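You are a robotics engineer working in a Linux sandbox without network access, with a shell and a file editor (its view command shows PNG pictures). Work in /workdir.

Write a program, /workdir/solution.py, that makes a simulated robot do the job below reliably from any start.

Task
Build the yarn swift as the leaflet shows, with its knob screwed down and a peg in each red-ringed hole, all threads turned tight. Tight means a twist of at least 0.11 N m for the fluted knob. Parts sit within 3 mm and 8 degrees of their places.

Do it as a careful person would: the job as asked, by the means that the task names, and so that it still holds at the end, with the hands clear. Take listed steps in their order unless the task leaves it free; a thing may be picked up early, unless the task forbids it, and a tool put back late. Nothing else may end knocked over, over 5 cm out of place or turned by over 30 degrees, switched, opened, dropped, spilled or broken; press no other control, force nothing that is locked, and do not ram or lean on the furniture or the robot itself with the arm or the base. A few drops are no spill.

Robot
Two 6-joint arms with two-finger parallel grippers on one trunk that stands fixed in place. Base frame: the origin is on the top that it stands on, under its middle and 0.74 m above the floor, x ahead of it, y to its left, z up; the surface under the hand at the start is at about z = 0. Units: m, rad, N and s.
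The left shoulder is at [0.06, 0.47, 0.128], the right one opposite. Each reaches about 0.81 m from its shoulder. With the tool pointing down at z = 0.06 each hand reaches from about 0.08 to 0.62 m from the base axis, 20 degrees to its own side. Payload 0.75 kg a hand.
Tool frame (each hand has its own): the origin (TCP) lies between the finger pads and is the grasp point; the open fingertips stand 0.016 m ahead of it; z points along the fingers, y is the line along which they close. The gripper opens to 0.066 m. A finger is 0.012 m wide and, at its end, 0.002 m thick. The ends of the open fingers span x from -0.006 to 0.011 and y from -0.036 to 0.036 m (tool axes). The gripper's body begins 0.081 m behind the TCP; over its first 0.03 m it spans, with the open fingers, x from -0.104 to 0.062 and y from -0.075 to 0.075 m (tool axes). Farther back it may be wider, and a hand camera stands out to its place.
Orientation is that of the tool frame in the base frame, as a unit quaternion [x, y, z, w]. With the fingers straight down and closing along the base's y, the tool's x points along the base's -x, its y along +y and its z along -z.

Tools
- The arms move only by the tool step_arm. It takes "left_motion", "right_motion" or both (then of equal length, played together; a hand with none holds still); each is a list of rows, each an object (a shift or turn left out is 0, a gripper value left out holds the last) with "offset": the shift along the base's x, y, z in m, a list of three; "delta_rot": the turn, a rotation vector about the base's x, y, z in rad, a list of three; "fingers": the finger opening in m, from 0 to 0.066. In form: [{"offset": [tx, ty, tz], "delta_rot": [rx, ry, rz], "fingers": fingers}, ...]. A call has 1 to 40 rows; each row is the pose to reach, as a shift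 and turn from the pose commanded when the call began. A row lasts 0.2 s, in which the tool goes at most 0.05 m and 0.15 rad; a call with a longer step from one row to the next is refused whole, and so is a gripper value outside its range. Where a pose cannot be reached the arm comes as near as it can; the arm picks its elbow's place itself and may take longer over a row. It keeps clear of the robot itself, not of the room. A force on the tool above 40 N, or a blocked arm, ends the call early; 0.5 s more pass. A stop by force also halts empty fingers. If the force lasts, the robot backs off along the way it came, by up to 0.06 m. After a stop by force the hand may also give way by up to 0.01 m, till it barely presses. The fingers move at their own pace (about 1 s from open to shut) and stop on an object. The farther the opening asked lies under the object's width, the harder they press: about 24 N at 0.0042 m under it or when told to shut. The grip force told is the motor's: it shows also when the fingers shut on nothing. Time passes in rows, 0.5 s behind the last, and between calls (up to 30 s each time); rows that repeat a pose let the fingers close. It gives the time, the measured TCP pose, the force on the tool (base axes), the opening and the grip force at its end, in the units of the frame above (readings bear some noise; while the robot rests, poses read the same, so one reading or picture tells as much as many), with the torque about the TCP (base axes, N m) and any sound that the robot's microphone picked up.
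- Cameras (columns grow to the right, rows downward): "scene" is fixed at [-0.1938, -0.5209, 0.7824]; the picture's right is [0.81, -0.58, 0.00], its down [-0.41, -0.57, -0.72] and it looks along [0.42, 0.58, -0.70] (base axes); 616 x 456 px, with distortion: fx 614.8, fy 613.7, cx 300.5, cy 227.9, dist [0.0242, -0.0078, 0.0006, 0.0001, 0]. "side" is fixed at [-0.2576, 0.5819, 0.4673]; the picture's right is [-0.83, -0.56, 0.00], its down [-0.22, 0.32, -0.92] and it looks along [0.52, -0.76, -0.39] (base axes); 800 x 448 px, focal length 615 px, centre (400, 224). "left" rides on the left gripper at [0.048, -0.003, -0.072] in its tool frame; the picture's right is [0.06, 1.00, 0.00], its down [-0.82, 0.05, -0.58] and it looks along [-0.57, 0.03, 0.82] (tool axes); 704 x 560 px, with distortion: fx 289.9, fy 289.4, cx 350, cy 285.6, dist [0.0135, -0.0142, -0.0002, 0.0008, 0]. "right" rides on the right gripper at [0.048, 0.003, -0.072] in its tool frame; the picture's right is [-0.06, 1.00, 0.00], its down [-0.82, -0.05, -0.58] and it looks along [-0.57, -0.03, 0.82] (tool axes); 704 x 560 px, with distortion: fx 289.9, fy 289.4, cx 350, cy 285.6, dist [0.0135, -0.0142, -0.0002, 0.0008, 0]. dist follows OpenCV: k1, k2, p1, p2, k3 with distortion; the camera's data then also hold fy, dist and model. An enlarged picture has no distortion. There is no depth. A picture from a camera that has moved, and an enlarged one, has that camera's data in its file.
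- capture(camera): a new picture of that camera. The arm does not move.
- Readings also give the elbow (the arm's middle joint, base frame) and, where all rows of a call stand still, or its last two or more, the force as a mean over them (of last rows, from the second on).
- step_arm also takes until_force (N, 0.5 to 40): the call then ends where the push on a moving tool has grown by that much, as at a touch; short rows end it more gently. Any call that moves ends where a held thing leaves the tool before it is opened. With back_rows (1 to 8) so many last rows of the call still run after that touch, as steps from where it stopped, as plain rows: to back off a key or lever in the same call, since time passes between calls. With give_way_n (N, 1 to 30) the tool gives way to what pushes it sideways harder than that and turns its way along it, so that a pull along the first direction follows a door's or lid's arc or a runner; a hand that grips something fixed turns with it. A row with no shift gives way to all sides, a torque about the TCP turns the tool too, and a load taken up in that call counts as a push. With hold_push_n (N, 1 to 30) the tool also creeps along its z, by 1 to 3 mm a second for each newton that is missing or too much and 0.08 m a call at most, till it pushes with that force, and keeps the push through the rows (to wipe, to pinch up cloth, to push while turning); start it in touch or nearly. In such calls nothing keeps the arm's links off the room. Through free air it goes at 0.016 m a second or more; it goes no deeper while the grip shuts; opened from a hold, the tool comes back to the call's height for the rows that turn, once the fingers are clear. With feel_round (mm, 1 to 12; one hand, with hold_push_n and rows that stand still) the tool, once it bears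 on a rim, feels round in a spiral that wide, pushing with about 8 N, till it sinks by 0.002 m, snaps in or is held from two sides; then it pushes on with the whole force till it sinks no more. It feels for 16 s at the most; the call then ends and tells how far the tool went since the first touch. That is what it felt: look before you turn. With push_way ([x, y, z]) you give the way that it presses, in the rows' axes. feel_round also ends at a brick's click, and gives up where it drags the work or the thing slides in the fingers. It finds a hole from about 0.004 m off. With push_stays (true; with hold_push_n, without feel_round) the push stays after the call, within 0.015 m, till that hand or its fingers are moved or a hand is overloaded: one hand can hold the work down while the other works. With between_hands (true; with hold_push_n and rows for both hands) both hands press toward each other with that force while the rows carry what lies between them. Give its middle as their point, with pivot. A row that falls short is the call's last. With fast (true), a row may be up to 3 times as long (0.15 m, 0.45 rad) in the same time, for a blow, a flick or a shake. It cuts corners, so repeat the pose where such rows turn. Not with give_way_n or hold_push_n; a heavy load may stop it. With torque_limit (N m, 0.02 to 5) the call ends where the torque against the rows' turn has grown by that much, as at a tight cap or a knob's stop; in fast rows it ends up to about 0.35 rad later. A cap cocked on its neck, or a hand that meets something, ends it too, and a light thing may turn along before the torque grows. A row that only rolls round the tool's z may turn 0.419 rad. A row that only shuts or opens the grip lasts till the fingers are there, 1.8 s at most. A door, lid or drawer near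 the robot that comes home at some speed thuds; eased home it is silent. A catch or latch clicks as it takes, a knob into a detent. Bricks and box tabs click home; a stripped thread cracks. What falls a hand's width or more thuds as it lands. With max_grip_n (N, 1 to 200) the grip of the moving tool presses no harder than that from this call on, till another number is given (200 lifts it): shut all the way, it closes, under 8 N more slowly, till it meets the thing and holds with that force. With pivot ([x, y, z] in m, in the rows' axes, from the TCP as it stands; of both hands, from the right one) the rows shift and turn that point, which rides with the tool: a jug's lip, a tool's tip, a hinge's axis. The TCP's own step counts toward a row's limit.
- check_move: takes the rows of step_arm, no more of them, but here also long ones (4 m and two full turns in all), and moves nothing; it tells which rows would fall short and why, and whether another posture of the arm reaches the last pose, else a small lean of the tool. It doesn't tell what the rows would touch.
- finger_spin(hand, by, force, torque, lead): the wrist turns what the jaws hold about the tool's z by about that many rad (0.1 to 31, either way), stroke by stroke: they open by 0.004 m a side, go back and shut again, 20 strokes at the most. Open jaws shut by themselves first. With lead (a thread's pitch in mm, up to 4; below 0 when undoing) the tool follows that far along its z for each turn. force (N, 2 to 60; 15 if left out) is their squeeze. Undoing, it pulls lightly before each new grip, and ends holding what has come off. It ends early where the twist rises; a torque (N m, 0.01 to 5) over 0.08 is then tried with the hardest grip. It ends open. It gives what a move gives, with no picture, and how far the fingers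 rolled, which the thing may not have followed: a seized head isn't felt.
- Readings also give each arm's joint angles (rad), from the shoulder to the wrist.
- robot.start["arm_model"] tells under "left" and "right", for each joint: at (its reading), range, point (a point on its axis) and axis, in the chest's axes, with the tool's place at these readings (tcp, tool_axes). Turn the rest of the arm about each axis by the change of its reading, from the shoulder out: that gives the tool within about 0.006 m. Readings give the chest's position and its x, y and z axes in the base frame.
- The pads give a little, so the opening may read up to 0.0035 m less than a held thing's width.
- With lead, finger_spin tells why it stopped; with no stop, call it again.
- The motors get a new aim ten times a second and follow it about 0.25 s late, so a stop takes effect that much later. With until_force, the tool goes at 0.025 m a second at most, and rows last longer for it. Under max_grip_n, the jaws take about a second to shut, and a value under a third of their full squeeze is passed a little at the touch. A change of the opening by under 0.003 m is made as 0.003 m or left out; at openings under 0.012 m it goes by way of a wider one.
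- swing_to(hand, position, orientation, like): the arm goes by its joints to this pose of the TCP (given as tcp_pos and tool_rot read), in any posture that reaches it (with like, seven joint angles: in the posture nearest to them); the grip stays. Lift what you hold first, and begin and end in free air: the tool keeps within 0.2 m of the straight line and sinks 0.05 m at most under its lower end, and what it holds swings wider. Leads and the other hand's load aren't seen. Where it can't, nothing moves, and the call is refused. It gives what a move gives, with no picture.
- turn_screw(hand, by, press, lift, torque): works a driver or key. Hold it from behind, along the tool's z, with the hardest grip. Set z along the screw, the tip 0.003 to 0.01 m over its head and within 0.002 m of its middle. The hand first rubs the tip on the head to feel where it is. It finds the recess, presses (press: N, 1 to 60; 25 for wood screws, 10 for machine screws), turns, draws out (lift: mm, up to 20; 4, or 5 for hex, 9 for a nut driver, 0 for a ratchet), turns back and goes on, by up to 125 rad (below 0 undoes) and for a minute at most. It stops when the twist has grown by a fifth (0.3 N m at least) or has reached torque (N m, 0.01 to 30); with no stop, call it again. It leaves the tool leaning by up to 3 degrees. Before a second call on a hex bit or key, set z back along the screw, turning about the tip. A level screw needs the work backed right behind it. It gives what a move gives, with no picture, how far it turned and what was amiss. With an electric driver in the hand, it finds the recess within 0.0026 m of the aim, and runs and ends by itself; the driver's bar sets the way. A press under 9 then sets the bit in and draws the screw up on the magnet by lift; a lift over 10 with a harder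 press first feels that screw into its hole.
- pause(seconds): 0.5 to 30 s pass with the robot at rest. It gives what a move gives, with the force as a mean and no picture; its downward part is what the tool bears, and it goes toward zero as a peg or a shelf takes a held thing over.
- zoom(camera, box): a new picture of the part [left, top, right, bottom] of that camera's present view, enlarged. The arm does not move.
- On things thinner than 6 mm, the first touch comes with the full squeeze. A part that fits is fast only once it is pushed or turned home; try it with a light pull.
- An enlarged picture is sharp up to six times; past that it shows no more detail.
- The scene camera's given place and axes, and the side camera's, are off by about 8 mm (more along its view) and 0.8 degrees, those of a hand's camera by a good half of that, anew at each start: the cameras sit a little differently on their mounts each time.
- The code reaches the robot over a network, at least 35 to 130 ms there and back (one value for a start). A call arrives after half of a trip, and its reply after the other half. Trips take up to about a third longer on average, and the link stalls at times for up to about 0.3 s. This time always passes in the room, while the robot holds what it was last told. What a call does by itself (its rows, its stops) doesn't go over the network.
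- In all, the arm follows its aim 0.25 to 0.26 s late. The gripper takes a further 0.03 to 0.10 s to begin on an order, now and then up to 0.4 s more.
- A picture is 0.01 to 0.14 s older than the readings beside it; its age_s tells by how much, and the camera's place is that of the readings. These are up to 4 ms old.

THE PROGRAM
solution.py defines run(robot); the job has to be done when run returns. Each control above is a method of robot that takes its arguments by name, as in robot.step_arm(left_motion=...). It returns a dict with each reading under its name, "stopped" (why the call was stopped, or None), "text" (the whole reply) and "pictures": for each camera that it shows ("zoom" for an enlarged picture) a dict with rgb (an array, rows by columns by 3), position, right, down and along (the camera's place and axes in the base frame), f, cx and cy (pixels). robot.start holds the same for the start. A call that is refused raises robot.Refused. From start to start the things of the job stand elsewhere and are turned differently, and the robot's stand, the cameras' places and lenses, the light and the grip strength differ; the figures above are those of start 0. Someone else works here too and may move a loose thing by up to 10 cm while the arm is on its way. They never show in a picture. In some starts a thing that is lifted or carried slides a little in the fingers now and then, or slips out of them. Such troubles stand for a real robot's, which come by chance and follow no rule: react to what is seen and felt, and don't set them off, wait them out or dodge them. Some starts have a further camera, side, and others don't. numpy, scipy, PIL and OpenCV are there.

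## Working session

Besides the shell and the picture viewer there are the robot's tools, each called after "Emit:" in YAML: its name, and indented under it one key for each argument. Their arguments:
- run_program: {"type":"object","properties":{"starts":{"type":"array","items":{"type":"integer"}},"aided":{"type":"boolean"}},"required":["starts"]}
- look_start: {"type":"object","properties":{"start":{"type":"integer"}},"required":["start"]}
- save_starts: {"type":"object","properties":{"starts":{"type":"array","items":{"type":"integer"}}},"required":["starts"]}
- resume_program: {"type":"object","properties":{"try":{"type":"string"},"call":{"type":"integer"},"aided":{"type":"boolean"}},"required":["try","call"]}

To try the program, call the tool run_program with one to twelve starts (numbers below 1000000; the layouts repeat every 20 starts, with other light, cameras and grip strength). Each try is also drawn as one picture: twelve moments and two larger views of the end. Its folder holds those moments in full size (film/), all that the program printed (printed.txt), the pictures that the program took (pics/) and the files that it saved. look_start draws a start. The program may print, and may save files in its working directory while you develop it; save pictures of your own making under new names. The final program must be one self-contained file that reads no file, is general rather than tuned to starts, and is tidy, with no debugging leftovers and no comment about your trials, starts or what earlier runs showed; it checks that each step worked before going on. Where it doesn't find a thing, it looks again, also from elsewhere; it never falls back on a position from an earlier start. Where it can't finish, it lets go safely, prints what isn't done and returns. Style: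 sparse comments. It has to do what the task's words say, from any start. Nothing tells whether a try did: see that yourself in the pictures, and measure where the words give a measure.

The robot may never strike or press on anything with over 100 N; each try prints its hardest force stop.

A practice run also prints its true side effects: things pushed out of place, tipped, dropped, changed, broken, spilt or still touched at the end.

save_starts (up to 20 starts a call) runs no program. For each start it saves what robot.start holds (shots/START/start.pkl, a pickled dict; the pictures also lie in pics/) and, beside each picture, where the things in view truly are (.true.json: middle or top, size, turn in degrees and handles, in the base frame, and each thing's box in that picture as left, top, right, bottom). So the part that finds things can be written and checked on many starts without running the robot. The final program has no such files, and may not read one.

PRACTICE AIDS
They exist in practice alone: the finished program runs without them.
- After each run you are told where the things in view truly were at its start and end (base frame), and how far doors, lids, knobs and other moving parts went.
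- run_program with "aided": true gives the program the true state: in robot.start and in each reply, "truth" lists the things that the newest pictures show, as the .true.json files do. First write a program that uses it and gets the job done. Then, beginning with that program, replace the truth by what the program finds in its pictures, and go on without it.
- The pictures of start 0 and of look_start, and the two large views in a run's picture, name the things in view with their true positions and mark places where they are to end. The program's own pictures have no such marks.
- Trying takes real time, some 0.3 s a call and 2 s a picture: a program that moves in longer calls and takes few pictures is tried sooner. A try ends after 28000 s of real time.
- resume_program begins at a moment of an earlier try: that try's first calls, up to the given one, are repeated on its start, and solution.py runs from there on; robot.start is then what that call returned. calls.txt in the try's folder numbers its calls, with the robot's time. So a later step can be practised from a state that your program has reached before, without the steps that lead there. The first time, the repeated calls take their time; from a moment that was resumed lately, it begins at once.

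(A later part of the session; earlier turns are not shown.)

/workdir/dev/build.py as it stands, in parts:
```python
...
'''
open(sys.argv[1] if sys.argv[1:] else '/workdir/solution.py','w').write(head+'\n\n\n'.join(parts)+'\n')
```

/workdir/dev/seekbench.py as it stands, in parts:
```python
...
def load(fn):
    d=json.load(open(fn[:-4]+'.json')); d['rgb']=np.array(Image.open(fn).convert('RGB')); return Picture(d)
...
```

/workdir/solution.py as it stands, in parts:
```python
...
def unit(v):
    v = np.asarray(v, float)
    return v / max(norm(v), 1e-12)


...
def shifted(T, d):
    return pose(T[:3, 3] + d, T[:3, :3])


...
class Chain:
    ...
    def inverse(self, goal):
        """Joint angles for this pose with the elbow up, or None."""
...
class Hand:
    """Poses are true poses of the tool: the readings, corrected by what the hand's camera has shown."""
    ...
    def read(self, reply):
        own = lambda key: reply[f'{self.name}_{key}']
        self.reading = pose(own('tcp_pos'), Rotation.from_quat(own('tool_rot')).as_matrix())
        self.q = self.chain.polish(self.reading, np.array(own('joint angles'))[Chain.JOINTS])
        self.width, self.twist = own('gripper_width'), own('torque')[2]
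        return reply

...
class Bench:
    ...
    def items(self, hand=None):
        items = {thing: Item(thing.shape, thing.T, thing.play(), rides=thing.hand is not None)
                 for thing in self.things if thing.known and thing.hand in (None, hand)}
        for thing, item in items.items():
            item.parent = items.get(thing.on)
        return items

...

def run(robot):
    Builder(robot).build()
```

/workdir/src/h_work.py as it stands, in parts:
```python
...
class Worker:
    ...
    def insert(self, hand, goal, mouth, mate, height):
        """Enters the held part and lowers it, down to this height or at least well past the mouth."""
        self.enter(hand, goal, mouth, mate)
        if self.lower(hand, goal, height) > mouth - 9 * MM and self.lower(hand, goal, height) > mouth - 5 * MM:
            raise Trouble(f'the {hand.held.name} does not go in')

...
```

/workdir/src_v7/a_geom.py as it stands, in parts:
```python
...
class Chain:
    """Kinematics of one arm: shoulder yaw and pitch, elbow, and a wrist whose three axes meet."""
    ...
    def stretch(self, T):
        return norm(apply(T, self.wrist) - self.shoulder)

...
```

View /workdir/runs/048_start1044/film.png

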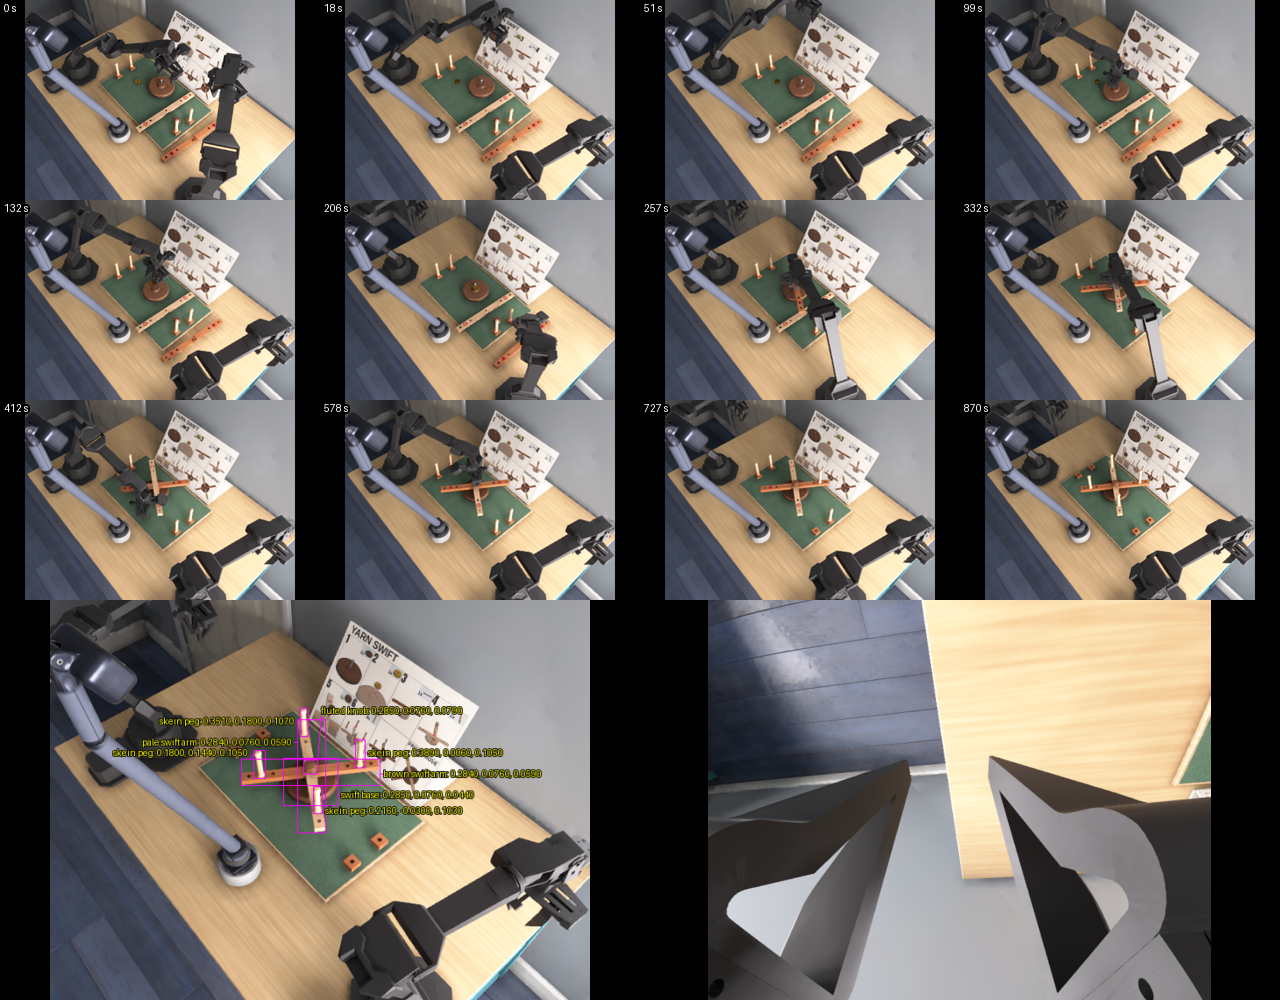

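```bash
cd /workdir; R=runs/048_start1044; head -36 $R/calls.txt | tr '\n' ';'; echo; ls $R/pics | grep png | head -16 | tr '\n' ' '; cat $R/pics/000_left.json; echo;  python mont.py /tmp/m.png 2 1.0 $R/film/00_0s.png $R/film/01_18s.png $R/film/02_51s.png $R/pics/000_left.png; cat src/g_plan.py
```

```text
1 0.3 s capture;2 1.2 s zoom;3 6.8 s zoom;4 10.6 s swing_to;5 12.4 s swing_to;6 12.6 s zoom;7 13.1 s zoom;8 15.5 s pause;9 15.6 s capture;10 17.7 s pause;11 17.8 s capture;12 20.3 s step_arm;13 21.9 s pause;14 22.1 s capture;15 23.6 s swing_to;16 31.3 s step_arm;17 33.0 s pause;18 33.1 s capture;19 34.6 s swing_to;20 41.1 s step_arm;21 42.8 s pause;22 42.9 s capture;23 44.3 s swing_to;24 51.3 s step_arm;25 52.9 s pause;26 53.1 s capture;27 54.4 s swing_to;28 61.1 s step_arm;29 62.7 s pause;30 62.9 s capture;31 64.1 s swing_to;32 70.7 s step_arm;33 71.6 s swing_to;34 71.7 s zoom;35 72.2 s zoom;36 79.2 s step_arm;
000_left.png 000_right.png 000_scene.png 000_side.png 001_scene.png 002_zoom.png 003_zoom.png 008_zoom.png 009_zoom.png 012_left.png 016_left.png 019_left.png 025_left.png 030_left.png 035_left.png 040_left.png {"position": [0.2436, -0.0093, 0.281], "right": [-0.0524, 0.9976, 0.0437], "down": [0.8291, 0.019, 0.5588], "along": [0.5567, 0.0656, -0.8281], "f": 289.9, "cx": 350.0, "cy": 285.6, "fy": 289.4, "dist": [0.0135, -0.0142, -0.0002, 0.0008, 0], "model": "radial", "age_s": 0.042}
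from f_bench import *

# ---------------------------------------------------------------- planning grasps and ways


def lattice(low, high, step=12):
    axes = [np.linspace(a, b, int(math.ceil((b - a) / step)) + 1) for a, b in zip(low, high)]
    return np.stack(np.meshgrid(*axes), -1).reshape(-1, 3) * MM


BODY = np.vstack([lattice((-24, -78, -75), (24, 78, -75)), lattice((-24, -78, -102), (24, 78, -102), 26),
                  lattice((30, -11, -88), (66, 11, -66)), lattice((-118, -28, -110), (-30, 28, -110), 15),
                  lattice((-118, -28, -148), (-118, 28, -148), 28), lattice((-40, -40, -230), (40, 40, -130), 50)])
FINGER = np.vstack([lattice((x0, y0, z), (x1, y1, z)) for x0, x1, y0, y1, z in (
    (-3, 9, 0, 2, 16), (-6, 11, 0, 7, 5), (-11, 13, 1, 13, -8), (-18, 17, 4, 20, -24), (-29, 28, 4, 26, -42),
    (-24, 24, 5, 28, -60))])
HULLS = {BASE: np.array([heading(k * 15 * DEG) * 70 * MM for k in range(24)]),
         WASHER: lattice((-12, -12, 0), (12, 12, 0)), KNOB: lattice((-14, -14, 0), (14, 14, 0), 14),
         PEG: np.vstack([lattice((0, 0, 0), (0, 0, 0)), lattice((-7, -7, 14), (7, 7, 100), 15)]),
         BROWN: lattice((-175, -13, 0), (175, 13, 16), 16), PALE: lattice((-175, -13, 0), (175, 13, 16), 16)}
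ON_ITS_SIDE = pose((-PEG_HEIGHT / 2, 0, 9 * MM), rot(EY * math.pi / 2))


def hand_points(opening):
    finger = FINGER + EY * opening / 2
    return np.vstack([BODY, finger, finger * [1, -1, 1]])


def clearance(points, obstacles):
    return min(shape.distance(apply(back, points)).min() for shape, back in obstacles)


def grips(thing, upright=False):
    """Tool poses in the part's frame, each with a cost. A bar may be pinched high up, to clear the board's edge."""
    depth = {BASE: 39.0, WASHER: 1.0, KNOB: 5.0, PEG: 68.0}.get(thing.shape, 3.0) * MM
    if upright:
        yield pose([1.2 * MM, 0, depth + TIP[2]], DOWN), 0.0
        return
    if thing.lying:
        for tilt, height in product((-40, -45, 50, -50, 55, -55, 60, 75, -75, 90, -90, 110, -110), (68, 55, 80)):
            R = rot(-EY * tilt * DEG) @ DOWN
            tip = np.array([2.5 * np.sign(tilt), 0, height]) * MM
            yield pose(tip - R @ TIP, R), min((tilt / 40) ** 2, 3) + (height != 68)
        return
    shifts = {BROWN: (-27, -18, -9, 0, 9, 18, 27), PALE: (-38, -29, 29, 38)}.get(thing.shape, (0,))
    ways = [(tilt, depth, 0) for tilt in (0, 10, 20, -10, -20) + (30, 40, -30) * (not thing.is_bar)]
    ways += [(0, 7 * MM, 8), (0, 10.5 * MM, 12)] * thing.is_bar
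    for (tilt, depth, cost), shift in product(ways, shifts):
        R, pad = rot(-EY * tilt * DEG) @ DOWN, min(thing.height - depth, 20 * MM) / 2
        tip = depth + 5 * MM * abs(math.sin(tilt * DEG))
        p = np.array([shift * MM + (depth + pad - tip) * math.tan(tilt * DEG) * 0.7, 0, tip])
        cost += (tilt / 25) ** 2 * (1 if tilt > 0 else 1.5) + (shift / 40) ** 2 + (abs(shift) < 20) * thing.is_bar
        yield pose(p - R @ TIP, R), cost


Plan = namedtuple('Plan', 'cost hand grip start opening')
NO_PLAN = Plan(math.inf, None, None, None, None)


class Planner:
    """A goal is a pair: a function that gives the part's pose from what is known by now, and a cost."""

    def __init__(self, bench):
        self.bench = bench

    @staticmethod
    def strain(hand, T, rise):
        """How awkward it is to reach this pose, and as much higher; inf if the arm cannot."""
        stretch = hand.chain.stretch(shifted(T, EZ * rise))
        if stretch > 0.592 or T[2, 2] > -0.35:
            return math.inf
        low, high = hand.solve(T), hand.solve(shifted(T, EZ * rise))
        if low is None or high is None or abs(low[5]) > 2.8:
            return math.inf
        return (max(stretch - 0.55, 0) / 0.025) ** 2 + (low[5] / 2.5) ** 2 + (T[2, 1] / 0.15) ** 2

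    def crowding(self, T, opening, obstacles, rise):
        points = apply(T, hand_points(opening))
        if clearance(points, self.bench.ground()) < 0.3 * MM:
            return math.inf
        free = clearance(np.vstack([points, points + EZ * rise / 2]), obstacles)
        return math.inf if free < -0.5 * MM else (max(16 * MM - free, 0) / (6 * MM)) ** 2 + 20 * max(4 - free / MM, 0)

    def room(self, *poses):
        """How clear of all that is not part of the swift a bar is at these poses."""
        own = [thing for thing in self.bench.things if thing.is_bar or thing.rides_on(self.bench.base)]
        return clearance(np.vstack([apply(T, HULLS[BROWN]) for T in poses]), self.bench.obstacles(*own))

    def cramping(self, *poses):
        free = self.room(*poses)
        return math.inf if free < 0 else (max(14 * MM - free, 0) / (4 * MM)) ** 2

    def best(self, hand, poses, opening, obstacles, rise):
        """The cheapest of these (tool pose, cost) pairs, as (cost, number)."""
        ranked = sorted((self.strain(hand, T, rise) + cost, k) for k, (T, cost) in enumerate(poses))
        best = (math.inf, None)
        for cost, k in ranked:
            if cost >= best[0]:
                break
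            best = min(best, (cost + self.crowding(poses[k][0], opening, obstacles, rise), k), key=lambda b: b[0])
        return best

    @staticmethod
    def alike(thing):
        """Turns about the part's own z that leave it as it is."""
        count = 2 if thing.is_bar else 24
        return [flat_pose((0, 0, 0), 2 * math.pi * k / count) for k in range(count)]

    def landing(self, hand, thing, grip, goals, rise):
        """The cheapest goal for a part held this way, turned to suit the arm: (cost, goal function)."""
        goals = [(goal, cost + (self.cramping(goal()) if thing.is_bar else 0)) for goal, cost in goals]
        ways = list(product(goals, self.alike(thing)))
        poses = [(goal() @ turn @ grip, cost) for (goal, cost), turn in ways]
        cost, k = self.best(hand, poses, thing.width + 10 * MM, self.bench.obstacles(thing), rise)
        return cost, lambda: ways[k][0][0]() @ ways[k][1]

    def transfer(self, thing, goals, rise, upright=False):
        """The best way to take the part so that it can be brought to one of the goals."""
        obstacles, starts = self.bench.obstacles(thing), [thing.T @ turn for turn in self.alike(thing)]
        openings = [(thing.width + (24 if thing.shape is PEG else 18) * MM, 0), (thing.width + 10 * MM, 6)]
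        ways = [(cost + tight, grip, opening) for grip, cost in grips(thing, upright) for opening, tight in openings]
        best = NO_PLAN
        for (cost, grip, opening), hand in product(sorted(ways, key=lambda way: way[0]), self.bench.hands):
            if cost >= best.cost:
                break
            take, k = self.best(hand, [(T @ grip, 0) for T in starts], opening, obstacles, 50 * MM)
            if cost + take < best.cost:
                total = cost + take + self.landing(hand, thing, grip, goals, rise)[0]
                best = Plan(total, hand, grip, starts[k], opening) if total < best.cost else best
        return best

    def headroom(self, thing, bars):
        """How clear of these bars the part stays when it is lifted straight up."""
        points = apply(thing.T, HULLS[thing.shape])
        column = np.vstack([points + EZ * z for z in np.arange(20, 80, 8) * MM])
        return clearance(column, [(bar.shape, inv(bar.T)) for bar in bars] + [(STAND, np.eye(4))])

    def free_spots(self, thing):
        """Goals where the part can be put down: bare felt or table, and for a peg the empty holders."""
        board, obstacles, spots = self.bench.board.T, self.bench.obstacles(thing), []
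        attitude, yaws = np.eye(4), (90, 0, 30, -30) if thing.is_bar else (0,)
        if thing.shape is PEG:
            holders = [board @ pose(p) for p in HOLDERS]
            spots = [(lambda T=T: T, 0) for T in holders if clearance(apply(T, [EZ * 0.06]), obstacles) > 0]
            attitude, yaws = ON_ITS_SIDE, (130, 180, 230) * thing.lying
        for x, y, yaw in product(np.arange(-243, 140, 27), np.arange(-378, 380, 27), yaws):
            local = flat_pose((x * MM, y * MM, 0), yaw * DEG) @ attitude
            beyond = (np.abs(apply(local, HULLS[thing.shape])[:, :2]) - BOARD_REACH).max(1)
            on_felt = beyond.max() < (25 if thing.is_bar else -12) * MM
            T = board @ shifted(local, EZ * FELT_Z * on_felt)
            points = apply(T, HULLS[thing.shape])
            if on_felt or beyond.min() > 20 * MM and points[:, 0].min() > 0 and np.abs(points[:, 1]).max() < 0.45:
                free = clearance(np.vstack([points + EZ * z * MM for z in (8, 50, 70)]), obstacles)
                if free > 14 * MM:
                    spots.append((lambda T=T: T, (max(45 * MM - free, 0) / 0.015) ** 2 + 2 * (not on_felt)))
        return spots

    def relay(self, thing, goals, rise, upright):
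        """A free spot that the part can be moved to, and from there to a goal: (cost, plan, spot)."""
        middle = (thing.T[:3, 3] + 2 * goals[0][0]()[:3, 3]) / 3
        spots = sorted(self.free_spots(thing), key=lambda spot: spot[1] + (norm(spot[0]()[:3, 3] - middle) / 0.08) ** 2)
        best, tried = (math.inf, NO_PLAN, None), []
        for spot in spots:
            if len(tried) >= (8 if best[0] < 18 else 60):
                break
            if any(norm(gap(spot[0](), T) * [1, 1, 1, 0, 0, 0.07]) < (20 + len(tried)) * MM for T in tried):
                continue
            tried.append(spot[0]())
            with self.bench.supposing(thing, spot[0]()):
                onward = self.transfer(thing, goals, rise, upright).cost
            if onward < best[0]:
                plan = self.transfer(thing, [spot], 30 * MM)
                best = min(best, (onward + plan.cost, plan, spot), key=lambda b: b[0])
        return best

    def turning(self, bars, angle):
        """How best to lead the mounted bars round between loose fingers: (cost, hand, tool poses)."""
        bench, best = self.bench, (math.inf, None, None)
        shares = np.linspace(0, 1, int(abs(angle) / (3 * DEG)) + 2)
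        rooms = [self.room(*(bench.spin(angle * s) @ bar.T for bar in bars)) for s in shares]
        if min(rooms) < min(rooms[0] - MM, 6 * MM):
            return best
        ways = product((0, 20, -20, 35), bars, (-90, 90, -155, 155), (0, math.pi), bench.hands)
        for tilt, bar, radius, flip, hand in ways:
            R = rot(-EY * tilt * DEG) @ DOWN
            T = bar.T @ flat_pose((radius * MM, 0, 0), flip) @ pose(EZ * 4 * MM - R @ TIP, R)
            poses = [bench.spin(angle * s) @ T for s in shares]
            cost = (tilt / 25) ** 2 + max(self.strain(hand, P, 50 * MM) for P in poses[::4] + poses[-1:])
            if cost < best[0] and abs(hand.solve(poses[0])[5] - hand.solve(poses[-1])[5]) < abs(angle) + 1.5:
                for s in (0, 0.5, 1):
                    with bench.supposing(bench.brown, bench.spin(angle * s) @ bench.brown.T):
                        cost += self.crowding(bench.spin(angle * s) @ T, 44 * MM, bench.obstacles(bar), 40 * MM)
                best = min(best, (cost, hand, poses), key=lambda b: b[0])
        return best

    def route(self, hand, goal, opening=0.0):
        """Tool poses that lead clear of everything to the goal, if need be after a step out from under something."""
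        start, points = hand.aimed, hand_points(max(hand.width, opening))
        if hand.solve(goal) is None:
            raise Trouble('out of reach')
        if hand.held:
            points = np.vstack([points, apply(hand.grip, HULLS[hand.held.shape])])
        obstacles = self.bench.obstacles() + self.bench.ground()
        free = lambda T: clearance(apply(T, points), obstacles)
        for step in [np.zeros(3)] + [heading(k * 45 * DEG) * far * MM for far in (30, 60) for k in range(8)]:
            out = sweep(start, shifted(start, step), 10 * MM) if step.any() else []
            if all(hand.solve(T) is not None and free(T) > min(free(start) - MM, 4 * MM) for T in out):
                way = self.arch(hand, shifted(start, step), goal, free)
                if way:
                    return out + way
        raise Trouble('no free way')

    def arch(self, hand, start, goal, free):
        """The way up, across and down; None if there is none."""
        grip, q0, q1 = hand.grip if hand.held else np.eye(4), hand.solve(start), hand.solve(goal)
        q0 = hand.aim if q0 is None else q0
        turn = goal[:3, :3] @ start[:3, :3].T
        by_joints = (q1[0] - q0[0]) * hand.chain.axes[0, 2] + (q1[5] - q0[5]) * (hand.chain.frames(q0)[2][5, 2])
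        yaw = by_joints + wrap(math.atan2(turn[1, 0] - turn[0, 1], turn[0, 0] + turn[1, 1]) - by_joints)
        aside = np.cross(EZ, unit(goal[:3, 3] - start[:3, 3]))
        ways = product(np.arange(min(start[2, 3], goal[2, 3]), 0.27, 0.015), (0, -0.05, 0.05, -0.11, 0.11))
        open_above = lambda end, top: min(map(free, sweep(end, top, 8 * MM))) > min(free(end) - 3 * MM, MM)
        best = (4 * MM, None)
        for height, bend in sorted(ways, key=lambda way: way[0] + 0.7 * abs(way[1])):
            A, B = (self.raised(hand, T, height) for T in (start, goal))
            if min(free(A), free(B)) <= best[0]:
                continue
            across = [A] + [T @ inv(grip) for T in sweep(A @ grip, B @ grip, 18 * MM if bend else 25 * MM, yaw)]
            bows = bend * np.sin(np.linspace(0, math.pi, len(across))) ** 2
            across = [shifted(T, aside * bow) for T, bow in zip(across, bows)]
            margin = min(map(free, across))
            if margin <= best[0] or any(norm(gap(a, b)[:3]) > 45 * MM for a, b in zip(across, across[1:])):
                continue
            joints = [hand.solve(T) for T in across]
            if any(q is None for q in joints) or np.abs(np.diff(joints, axis=0)).max() > 0.5:
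                continue
            if open_above(start, A) and open_above(goal, B):
                up, down = (sweep(a, b, 20 * MM) if norm(gap(a, b)) > MM else [] for a, b in ((start, A), (B, goal)))
                best = (margin, up + across + [B] + down)
                if margin > 14 * MM:
                    break
        return best[1]

    @staticmethod
    def raised(hand, T, height):
        """T lifted to this height, and drawn toward the shoulder as far as the arm's reach demands."""
        if T[2, 3] >= height:
            return T
        T = shifted(T, EZ * (height - T[2, 3]))
        reach = apply(T, hand.chain.wrist) - hand.chain.shoulder
        excess = norm(reach[:2]) - math.sqrt(0.59 ** 2 - reach[2] ** 2)
        return shifted(T, -unit(reach * [1, 1, 0]) * max(excess, 0))
```

View /tmp/m.png

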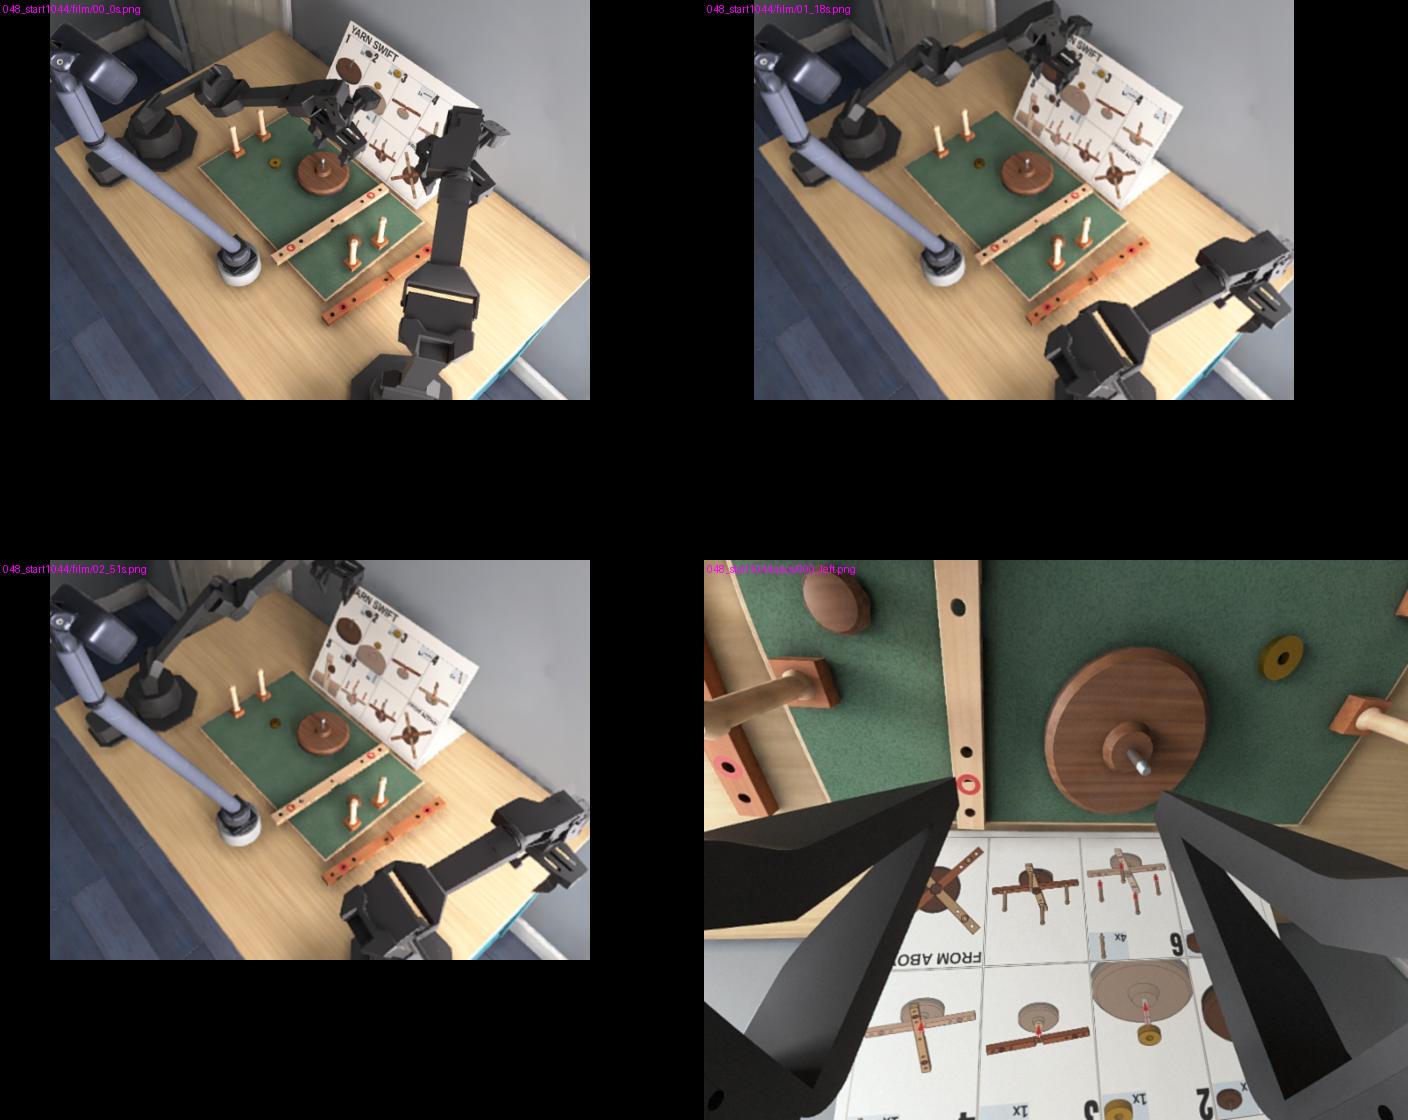

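```bash
cd /workdir; sed -n 1,130p src/f_bench.py; python - <<'E'
import glob,pickle,numpy as np
from scipy.spatial.transform import Rotation as R
for f in sorted(glob.glob('shots/*/start.pkl'),key=lambda f:int(f.split('/')[1]))[:60]:
    s=pickle.load(open(f,'rb'))
    if int(f.split('/')[1])<24: print(f.split('/')[1],np.round(s['left_tcp_pos'],2),np.round(s['right_tcp_pos'],2),np.round(s['left_tool_rot'],1),np.round(s['right_tool_rot'],1))
E
```

```text
from e_hand import *

# ---------------------------------------------------------------- what stands where

LEAFLET = Shape().hull([(x, y, z) for x, z in ((173, 0), (330, 270), (400, 270), (400, 0)) for y in (-290, 290)])
LEAFLET.box((350, -900, 0), (500, 900, 900), False)
STAND = Shape().lathe([(48, 0), (48, 85)]).box((-400, -30, 0), (25, 30, 700), False)
STAND.box((-60, 375, 0), (155, 565, 25), False).box((-60, -565, 0), (155, -375, 25), False)
STAND.box((0, 410, 0), (120, 530, 170), False).box((0, -530, 0), (120, -410, 170), False)
TABLE = Shape().box((-900, -900, -100), (900, 900, 0), False)
SLAB, BLOCKS = Shape().box((-165, -260, 0), (165, 260, 9), False), Shape()
BLOCKS.solids = BOARD.solids[1:]


class Thing:
    """A part of the kit. Once it is built in, it sits on another one."""

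    def __init__(self, name, shape, height, width, tint):
        """width: where it is gripped; tint: the ranges of green/red and blue/green."""
        self.name, self.shape, self.height, self.width = name, shape, height, width * MM
        self.tint = np.array(tint)
        self.T, self.lost, self.on, self.hand = None, True, None, None

    def tinted(self, rgb):
        ratios = (rgb[..., 1:] + 1) / (rgb[..., :2] + 1)
        return np.all((ratios > self.tint[:, 0]) & (ratios < self.tint[:, 1]), axis=-1)

    @property
    def known(self):
        return not self.lost and (self.on is None or self.on.known)

    @property
    def lying(self):
        return tilt_of(self.T) > 50 * DEG

    @property
    def is_bar(self):
        return self.shape in (BROWN, PALE)

    @property
    def slack(self):
        """How high over its place it may seem to be when it is home."""
        return (6 if self.shape in (PEG, KNOB) else 2.5) * MM

    def rides_on(self, other):
        return self is other or self.on is not None and self.on.rides_on(other)

    def play(self, wide=False):
        """How far it may be from where it was last seen."""
        k = 4 if wide else 1
        if self.hand:
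            tool = self.hand.pose
            return spread((2.5 * k, 0.6, 2 * k), (1.5, 3 * k, 1.5 * k), tool, apply(tool, TIP) - self.T[:3, 3])
        if self.shape is BOARD:
            return None
        if self.on and self.is_bar:
            return spread((0.3, 0.3, 0.5), (0.7, 0.7, 2 * k if self.shape is BROWN else 0.5))
        if self.on:
            return spread((0.3, 0.3, 0.7 * k), (0.7, 0.7, 0))
        if self.is_bar:
            return spread((2 * k, 2 * k, 0.7 * k), (2 * k, 0.3 * k, k), rot(EZ * yaw_of(self.T)))
        if tilt_of(self.T) > 6 * DEG:
            return spread((2 * k, 2 * k, 0.7 * k), 1.5 * k, lever=self.T[:3, 2] * self.height / 2)
        if self.shape is PEG:
            return spread((0.8 * k, 0.8 * k, 0.1), (1, 1, 0))
        return spread((2 * k, 2 * k, 0.1), 0)


class Bench:
    def __init__(self, robot):
        self.robot = robot
        self.hands = [Hand(robot, 'left'), Hand(robot, 'right')]
        self.board = Thing('board', BOARD, FELT_Z, 330, ((1.03, 1.7), (0.6, 0.96)))
        self.base = Thing('base', BASE, SPINDLE_TOP, 8, ((0.5, 0.92), (0.55, 1.0)))
        self.washer = Thing('washer', WASHER, WASHER_HEIGHT, 30, ((0.55, 1.0), (0.1, 0.6)))
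        self.brown = Thing('brown bar', BROWN, BAR_HEIGHT, 26, ((0.45, 0.745), (0.5, 0.92)))
        self.pale = Thing('pale bar', PALE, BAR_HEIGHT, 26, ((0.7, 1.03), (0.6, 0.98)))
        self.knob = Thing('knob', KNOB, KNOB_HEIGHT, 35, ((0.5, 0.9), (0.6, 0.97)))
        self.pegs = [Thing('peg', PEG, PEG_HEIGHT, 14, ((0.62, 1.08), (0.55, 1.1))) for _ in range(4)]
        self.things = [self.board, self.base, self.brown, self.pale, self.washer, self.knob] + self.pegs
        self.picture, self.fit, self.anchored = None, None, False

    @property
    def mounted(self):
        return [bar for bar in (self.brown, self.pale) if bar.on]

    def on_spindle(self, height, yaw=0.0):
        return flat_pose(self.base.T[:3, 3] + EZ * height, yaw)

    @staticmethod
    def hole(bar, along):
        return flat_pose(apply(bar.T, [along, 0, BAR_HEIGHT - STUB]))

    def put(self, thing, T):
        """Notes a new pose for the thing and for all that sits on it."""
        for other in self.things:
            if other is not thing and other.rides_on(thing):
                other.T = T @ inv(thing.T) @ other.T
        thing.T = T

    @contextmanager
    def supposing(self, thing, T):
        was = [other.T for other in self.things]
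        self.put(thing, T)
        try:
            yield
        finally:
            for other, old in zip(self.things, was):
                other.T = old

    def lose(self, thing):
        """A built-in part that has gone from its place tells that the cross has turned, or the base has moved."""
        if thing is self.washer and self.mounted:
            thing = self.base
        if thing.is_bar and thing.on:
            thing = self.brown
        thing.lost = True
        if thing is self.base and self.mounted:
            self.brown.lost = True

    def recentre(self):
        """Shifts the map so that the robot stands at its origin, as both hands have found it."""
        offset = np.mean([hand.offsets[6:] for hand in self.hands], axis=0) * [1, 1, 0, 0, 0, 1]
        back = inv(moved(np.eye(4), offset))
        for thing in self.things:
            if thing.T is not None:
                thing.T = back @ thing.T
        for hand in self.hands:
            hand.offsets[6:] -= offset
            hand.sightings = [(q, back @ T, covariance) for q, T, covariance in hand.sightings]
0 [0.29 0.01 0.22] [ 0.35 -0.38  0.26] [ 0.  1.  0. -0.] [-0.  1. -0. -0.]
1 [0.34 0.08 0.22] [ 0.29 -0.21  0.3 ] [ 0.  1.  0. -0.] [-0.  1. -0. -0.]
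2 [0.29 0.03 0.26] [ 0.28 -0.22  0.29] [ 0.  1.  0. -0.] [-0.  1. -0. -0.]
3 [0.34 0.09 0.22] [ 0.34 -0.25  0.26] [ 0.  1.  0. -0.] [-0.  1. -0. -0.]
4 [0.35 0.04 0.23] [ 0.32 -0.27  0.31] [ 0.  1.  0. -0.] [-0.  1. -0. -0.]
5 [0.33 0.12 0.26] [ 0.35 -0.22  0.23] [ 0.  1.  0. -0.] [-0.  1. -0. -0.]
6 [0.34 0.08 0.22] [ 0.31 -0.17  0.29] [ 0.  1.  0. -0.] [-0.  1. -0. -0.]
7 [0.29 0.03 0.27] [ 0.29 -0.2   0.28] [ 0.  1.  0. -0.] [-0.  1. -0. -0.]
8 [0.35 0.06 0.23] [ 0.36 -0.32  0.25] [ 0.  1.  0. -0.] [-0.  1. -0. -0.]
9 [0.35 0.07 0.22] [ 0.3  -0.19  0.28] [ 0.  1.  0. -0.] [-0.  1. -0. -0.]
10 [0.4  0.47 0.29] [ 0.32 -0.42  0.3 ] [ 0.  1.  0. -0.] [ 0.  1. -0. -0.]
11 [ 0.29 -0.    0.23] [ 0.29 -0.21  0.32] [ 0.  1.  0. -0.] [-0.  1. -0. -0.]
12 [0.32 0.15 0.23] [ 0.31 -0.16  0.23] [ 0.  1.  0. -0.] [-0.  1. -0. -0.]
13 [0.29 0.02 0.23] [ 0.41 -0.41  0.25] [ 0.  1.  0. -0.] [-0.  1. -0. -0.]
14 [0.32 0.14 0.23] [ 0.32 -0.16  0.23] [ 0.  1.  0. -0.] [-0.  1. -0. -0.]
15 [0.31 0.17 0.23] [ 0.33 -0.14  0.27] [ 0.  1.  0. -0.] [-0.  1. -0. -0.]
16 [0.4  0.61 0.21] [ 0.3  -0.29  0.32] [-0.  1. -0. -0.] [-0.  1. -0. -0.]
17 [0.34 0.09 0.22] [ 0.3  -0.19  0.26] [ 0.  1.  0. -0.] [-0.  1. -0. -0.]
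18 [0.34 0.08 0.22] [ 0.35 -0.23  0.23] [ 0.  1.  0. -0.] [-0.  1. -0. -0.]
19 [0.4  0.47 0.24] [ 0.35 -0.31  0.25] [ 0.  1.  0. -0.] [-0.  1. -0. -0.]
```

```bash
cd /workdir; R=runs/048_start1044; for n in 000 012 016 019 025 030 035 040; do python -c "
import json;d=json.load(open('$R/pics/${n}_left.json'));print('$n',d['position'],d['right'],d['along'])"; done; python mont.py /tmp/m.png 4 0.45 $R/pics/012_left.png $R/pics/016_left.png $R/pics/019_left.png $R/pics/025_left.png $R/pics/030_left.png $R/pics/035_left.png $R/pics/040_left.png $R/pics/008_zoom.png; sed -n 130,207p src/f_bench.py
```

```text
000 [0.2436, -0.0093, 0.281] [-0.0524, 0.9976, 0.0437] [0.5567, 0.0656, -0.8281]
012 [0.3811, 0.115, 0.3239] [-0.0587, 0.9982, -0.004] [0.5792, 0.0308, -0.8146]
016 [0.3811, 0.1152, 0.3246] [-0.0583, 0.9982, -0.0055] [0.5802, 0.0294, -0.814]
019 [0.3914, 0.1275, 0.3263] [-0.0577, 0.9983, -0.0078] [0.5823, 0.0273, -0.8125]
025 [0.4036, 0.1474, 0.3373] [-0.0823, 0.996, -0.0346] [0.5887, 0.0206, -0.8081]
030 [0.4383, 0.1983, 0.3436] [-0.1054, 0.9928, -0.0568] [0.5894, 0.0163, -0.8076]
035 [0.4566, 0.2383, 0.3527] [-0.1298, 0.9885, -0.0778] [0.5981, 0.0155, -0.8013]
040 [0.4943, 0.4132, 0.3736] [0.0285, 0.9976, -0.0643] [0.6464, -0.0675, -0.7601]
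            hand.sightings = [(q, back @ T, covariance) for q, T, covariance in hand.sightings]
            hand.refit()

    def items(self, hand=None):
        items = {thing: Item(thing.shape, thing.T, thing.play(), rides=thing.hand is not None)
                 for thing in self.things if thing.known and thing.hand in (None, hand)}
        for thing, item in items.items():
            item.parent = items.get(thing.on)
        return items

    @staticmethod
    def in_fingers(hand, picture, loose):
        """Fits the held part: it is where it was, unless the picture clearly shows it elsewhere."""
        picture.pose, hand.held.T = hand.pose @ hand.mount, hand.pose @ hand.grip
        stays = Item(hand.held.shape, hand.held.T, hand.held.play(), rides=True)
        slid = Item(hand.held.shape, hand.held.T, stays.loose if loose is None else loose, rides=True)
        Fit([picture], [stays, hand.fingers()]).refine((1.3, 1, 1))
        Fit([picture], [slid, hand.fingers()]).search(slid).refine()
        item = slid if slid.support > stays.support + 0.08 else stays
        if item.found:
            hand.grip = inv(hand.pose) @ item.T
        hand.held.T = hand.pose @ hand.grip
        return item

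    def fitted(self, hand, picture, focus, loose, lead=(), singly=()):
        """Seeks the camera by the things in lead, or by all, then the focus and the things in singly each by itself."""
        picture.pose = hand.pose @ hand.mount
        items = self.items(hand)
        if hand.held:
            items[hand.held] = Item(hand.held.shape, hand.held.T, rides=True, unseen=True)
        standing = [thing for thing in items if not thing.hand]
        if loose is not None and focus in standing:
            items[focus].loose = loose
        fit = Fit([picture], [*items.values(), hand.fingers()], hand.camera_spread())
        fit.search(by=[items[thing] for thing in lead or standing if loose is None or thing is not focus])
        for thing in standing:
            if thing is focus or thing in singly:
                fit.search(items[thing])
        return fit.refine(), items

    def look(self, hand, focus=None, loose=None, picture=None):
        """Fits the hand's picture: corrects the hand's pose, its hold and the things in view."""
        self.picture = picture = picture or hand.picture()
        held = hand.held and self.in_fingers(hand, picture, loose if focus is hand.held else None)
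        fit, items = self.fitted(hand, picture, focus, loose)
        seen = [thing for thing, item in items.items() if item.shown > 25 and (loose is None or thing is not focus)]
        if fit.support < 0.87 and len(seen) > 1:
            lead = max(seen, key=lambda thing: items[thing].shown * (3 if thing is focus else 1))
            singly = [thing for thing in seen if not thing.on and thing not in (lead, self.board)]
            second = self.fitted(hand, picture, focus, loose, [lead], singly)
            fit, items = second if second[0].support > fit.support + 0.03 else (fit, items)
        picture.pose = fit.camera
        if held:
            items[hand.held].support, items[hand.held].shown = held.support, held.shown
        self.anchored = sum(item.support * item.shown for item in items.values() if item.found and not item.rides) > 50
        if self.anchored:
            tool, lever = fit.camera @ inv(hand.mount), np.eye(6)
            lever[:3, 3:] = np.cross(np.eye(3), tool[:3, 3] - fit.camera[:3, 3]).T
            hand.learn(tool, lever @ fit.camera_covariance() @ lever.T)
            for thing, item in items.items():
                if item.found and not thing.hand:
                    self.put(thing, item.T)
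        if hand.held:
            hand.held.T = hand.pose @ hand.grip
        self.fit = fit
        return items

    def obstacles(self, *but):
        found = [(thing.shape, inv(thing.T)) for thing in self.things[1:]
                 if thing.known and not thing.hand and thing not in but]
        return found + [(BLOCKS, inv(self.board.T)), (LEAFLET, inv(self.board.T)), (STAND, np.eye(4))]

    def ground(self):
        return [(SLAB, inv(self.board.T)), (TABLE, np.eye(4))]

    def spin(self, angle):
        """The turn about the spindle."""
        return self.base.T @ flat_pose((0, 0, 0), angle) @ inv(self.base.T)
```

View /tmp/m.png

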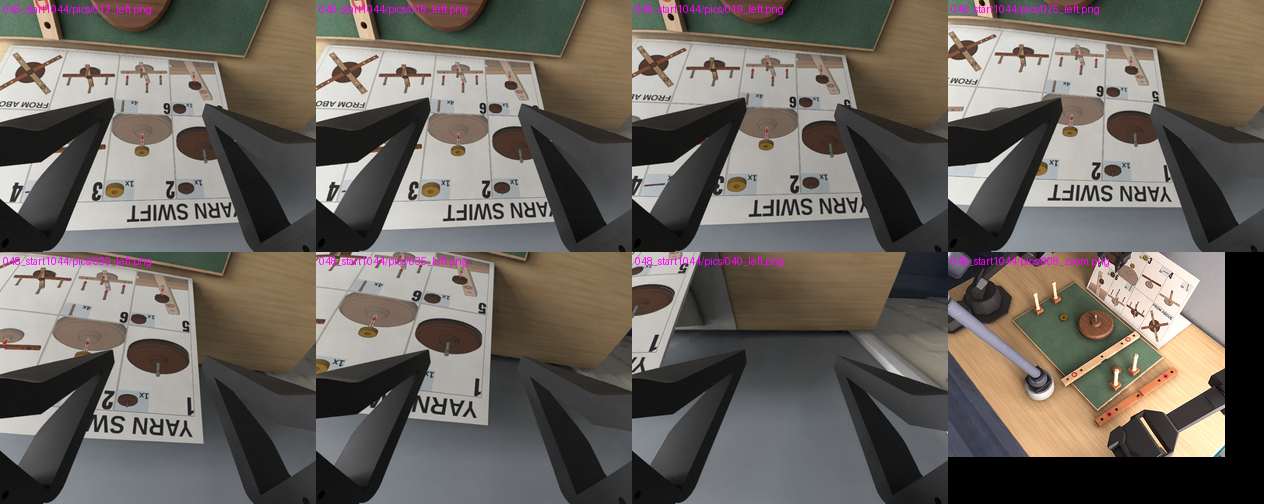

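```bash
cd /workdir; python - <<'E'
s=open('dev/single_047.py').read()
s=s[:s.index('def run(robot):')]+'''def run(robot):
    print(robot.start['text'][:900])
    r=robot.capture(camera='scene'); r=robot.capture(camera='side')
    r=robot.pause(seconds=1.0); print(r['text'])
'''
open('solution.py','w').write(s)
E
```

```text
(no output)
```

Emit:
resume_program:
  try: "048_start1044"
  call: 4

```text
start 1044: the program ran to its end; ended at 13 s after 3 calls; force stops 0; side effects: none; picture: runs/049_start1044/film.png
truly, at the start (base frame, m): swift base middle [0.325, 0.074, 0.044], turned -88.0 degrees; thick bearing washer middle [0.254, 0.188, 0.013], turned 165.0 degrees; brown swift arm middle [0.236, -0.251, 0.008], turned 175.0 degrees; pale swift arm middle [0.242, -0.056, 0.017], turned -3.0 degrees; skein peg middle [0.292, -0.171, 0.063], turned -90.0 degrees; skein peg middle [0.291, 0.289, 0.063], turned -90.0 degrees; skein peg middle [0.202, -0.171, 0.063], turned -90.0 degrees; skein peg middle [0.201, 0.289, 0.063], turned -90.0 degrees; fluted knob middle [0.244, -0.132, 0.02], turned 98.0 degrees; green felt board middle [0.257, 0.059, 0.013], turned -90.0 degrees; swift leaflet middle [0.53, 0.05, 0.133], turned -90.0 degrees
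truly, at the end (base frame, m): swift base middle [0.325, 0.074, 0.044], turned -88.0 degrees; thick bearing washer middle [0.254, 0.188, 0.013], turned 165.0 degrees; brown swift arm middle [0.236, -0.251, 0.008], turned 175.0 degrees; pale swift arm middle [0.242, -0.056, 0.017], turned -3.0 degrees; skein peg middle [0.292, -0.171, 0.063], turned -90.0 degrees; skein peg middle [0.291, 0.289, 0.063], turned -90.0 degrees; skein peg middle [0.202, -0.171, 0.063], turned -90.0 degrees; skein peg middle [0.201, 0.289, 0.063], turned -90.0 degrees; fluted knob middle [0.244, -0.132, 0.02], turned 98.0 degrees; swift leaflet middle [0.53, 0.05, 0.133], turned -90.0 degrees; green felt board middle [0.257, 0.059, 0.013], turned -90.0 degrees
time: 10.6
left_tcp_pos: [0.4285, 0.1159, 0.2507]
left_tool_rot: [0.001, 1.0, -0.001, 0.002]
left_wrist_force: [0.5, -0.7, -2.2]
left_torque: [-0.06, -0.05, 0.04]
left_gripper_width: 0.066
left_grip_force: 0.0
left_joint angles: [0.766, 0.892, 0.0, 0.035, -0.002, 2.213, 0.763]
left_elbow: [0.2552, 0.282, 0.2701]
right_tcp_pos: [0.2973, -0.2943, 0.3165]
right_tool_rot: [-0.001, 1.0, -0.004, -0.008]
right_wrist_force: [0.4, -0.3, 0.4]
right_torque: [0.0, -0.02, -0.01]
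right_gripper_width: 0.066
right_grip_force: 0.0
right_joint angles: [0.635, -0.162, 0.0, 1.454, 0.003, 1.868, 0.634]
right_elbow: [0.0678, -0.4641, 0.4339]
chest position: [-0.0, 0.0, 0.1279]
chest axes: [[1.0, 0.0, 0.0], [0.0, 1.0, 0.0], [0.0, 0.0, 1.0]]
time: 12.6
left_tcp_pos: [0.4282, 0.1156, 0.2516]
left_tool_rot: [0.001, 1.0, -0.001, 0.003]
left_wrist_force: [0.7, 0.3, -1.0]
left_mean force: [0.55, -0.35, -1.08]
left_torque: [-0.03, -0.04, 0.04]
left_gripper_width: 0.066
left_grip_force: 0.1
left_joint angles: [0.766, 0.89, 0.0, 0.035, -0.002, 2.213, 0.763]
left_elbow: [0.2551, 0.2819, 0.2711]
right_tcp_pos: [0.2973, -0.2943, 0.3164]
right_tool_rot: [-0.001, 1.0, -0.004, -0.008]
right_wrist_force: [0.0, 1.5, 0.7]
right_mean force: [0.26, 0.3, 0.3]
right_torque: [-0.02, 0.0, -0.04]
right_gripper_width: 0.066
right_grip_force: 0.0
right_joint angles: [0.635, -0.162, 0.0, 1.454, 0.003, 1.868, 0.634]
right_elbow: [0.0678, -0.4641, 0.4339]
chest position: [-0.0, 0.0, 0.1279]
chest axes: [[1.0, 0.0, 0.0], [0.0, 1.0, 0.0], [0.0, 0.0, 1.0]]
```

Emit:
save_starts:
  starts: [1044]

```text
shots/1044: start.pkl, pics/000_scene.true.json, pics/000_right.true.json, pics/000_left.true.json, pics/000_side.true.json
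```

```bash
cd /workdir; python - <<'E'
import glob,pickle,numpy as np,sys
sys.path.insert(0,'src')
from a_geom import *
rows=[]
for f in sorted(glob.glob('shots/*/start.pkl'),key=lambda f:int(f.split('/')[1])):
    s=pickle.load(open(f,'rb'))
    c=Chain(s['arm_model']['left'],np.array(s['chest position']))
    rows.append((s['left_joint angles'][3],f.split('/')[1],np.round(s['left_tcp_pos'],3),round(c.straight,3),round(c.stretch(c.tool),3),s['right_joint angles'][3]))
rows.sort(key=lambda r:r[0])
print(len(rows))
for r in rows[:12]: print(r)
print(c.limits,c.lengths,min(r[-1] for r in rows))
E
```

```text
42
(0.18, '1044', array([ 0.289, -0.005,  0.209]), np.float64(0.196), 0.606, 1.454)
(0.297, '59', array([ 0.288, -0.001,  0.224]), np.float64(0.196), 0.605, 1.477)
(0.309, '11', array([ 0.288, -0.001,  0.227]), np.float64(0.196), 0.605, 1.26)
(0.323, '7', array([0.288, 0.026, 0.266]), np.float64(0.196), 0.605, 1.377)
(0.464, '42', array([0.287, 0.029, 0.26 ]), np.float64(0.196), 0.6, 1.44)
(0.475, '44', array([0.287, 0.006, 0.225]), np.float64(0.196), 0.6, 1.491)
(0.478, '40', array([0.287, 0.006, 0.224]), np.float64(0.196), 0.6, 1.592)
(0.494, '4', array([0.349, 0.044, 0.225]), np.float64(0.196), 0.599, 1.384)
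(0.531, '0', array([0.287, 0.009, 0.224]), np.float64(0.196), 0.597, 1.658)
(0.532, '2', array([0.286, 0.031, 0.256]), np.float64(0.196), 0.597, 1.408)
(0.564, '56', array([0.287, 0.012, 0.225]), np.float64(0.196), 0.596, 1.606)
(0.644, '13', array([0.287, 0.018, 0.225]), np.float64(0.196), 0.591, 1.503)
[[-3.05433  3.05433]
 [-1.81514  1.22173]
 [ 0.03491  3.10669]
 [-3.05433  3.05433]
 [-1.8326   2.19911]
 [-3.05433  3.05433]] (0.30580351534931705, 0.3000982672392495) 1.075
```

```bash
cd /workdir; cat > dev/exp.py <<'E'
import sys
s=open('/workdir/dev/single_047.py').read()
s=s[:s.index('def run(robot):')]+'''def show(tag,r):
    print(tag,r['time'],np.round(r['left_tcp_pos'],3),r['left_joint angles'],r['stopped'],[l for l in r['text'].splitlines() if not l.startswith(('left_','right_','chest','time'))])
def sw(robot,h,T,like=True):
    q=h.chain.inverse(T)
    k=dict(like=np.insert(q,2,0).tolist()) if like else {}
    try: r=robot.swing_to(hand='left',position=T[:3,3].tolist(),orientation=Rotation.from_matrix(T[:3,:3]).as_quat().tolist(),**k)
    except robot.Refused as e: print('refused',e); return
    h.read(r); show('swing to %s q %s:'%(T[:3,3].round(3),q.round(2)),r)
def st(robot,h,d,n):
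    r=robot.step_arm(left_motion=[{'offset':(np.array(d)*(k+1)/n).tolist()} for k in range(n)]); h.read(r); show('step %s'%np.round(d,3),r)
def run(robot):
    show('start',robot.pause(seconds=0.5))
    import pickle
    robot.start.update({k:v for k,v in pickle.load(open('/workdir/shots/1044/start.pkl','rb')).items() if k not in robot.start or k=='pictures'})
    h=Hand(robot,'left')
    inward=unit((h.chain.shoulder-h.reading[:3,3])*[1,1,0])
'''+''.join('    '+l+'\n' for l in sys.stdin.read().splitlines())
open('/workdir/solution.py','w').write(s)
E
python dev/exp.py <<'E'
sw(robot,h,shifted(h.reading,inward*0.04))
sw(robot,h,shifted(h.reading,inward*0.04))
st(robot,h,inward*0.04,4)
E
```

```text
(no output)
```

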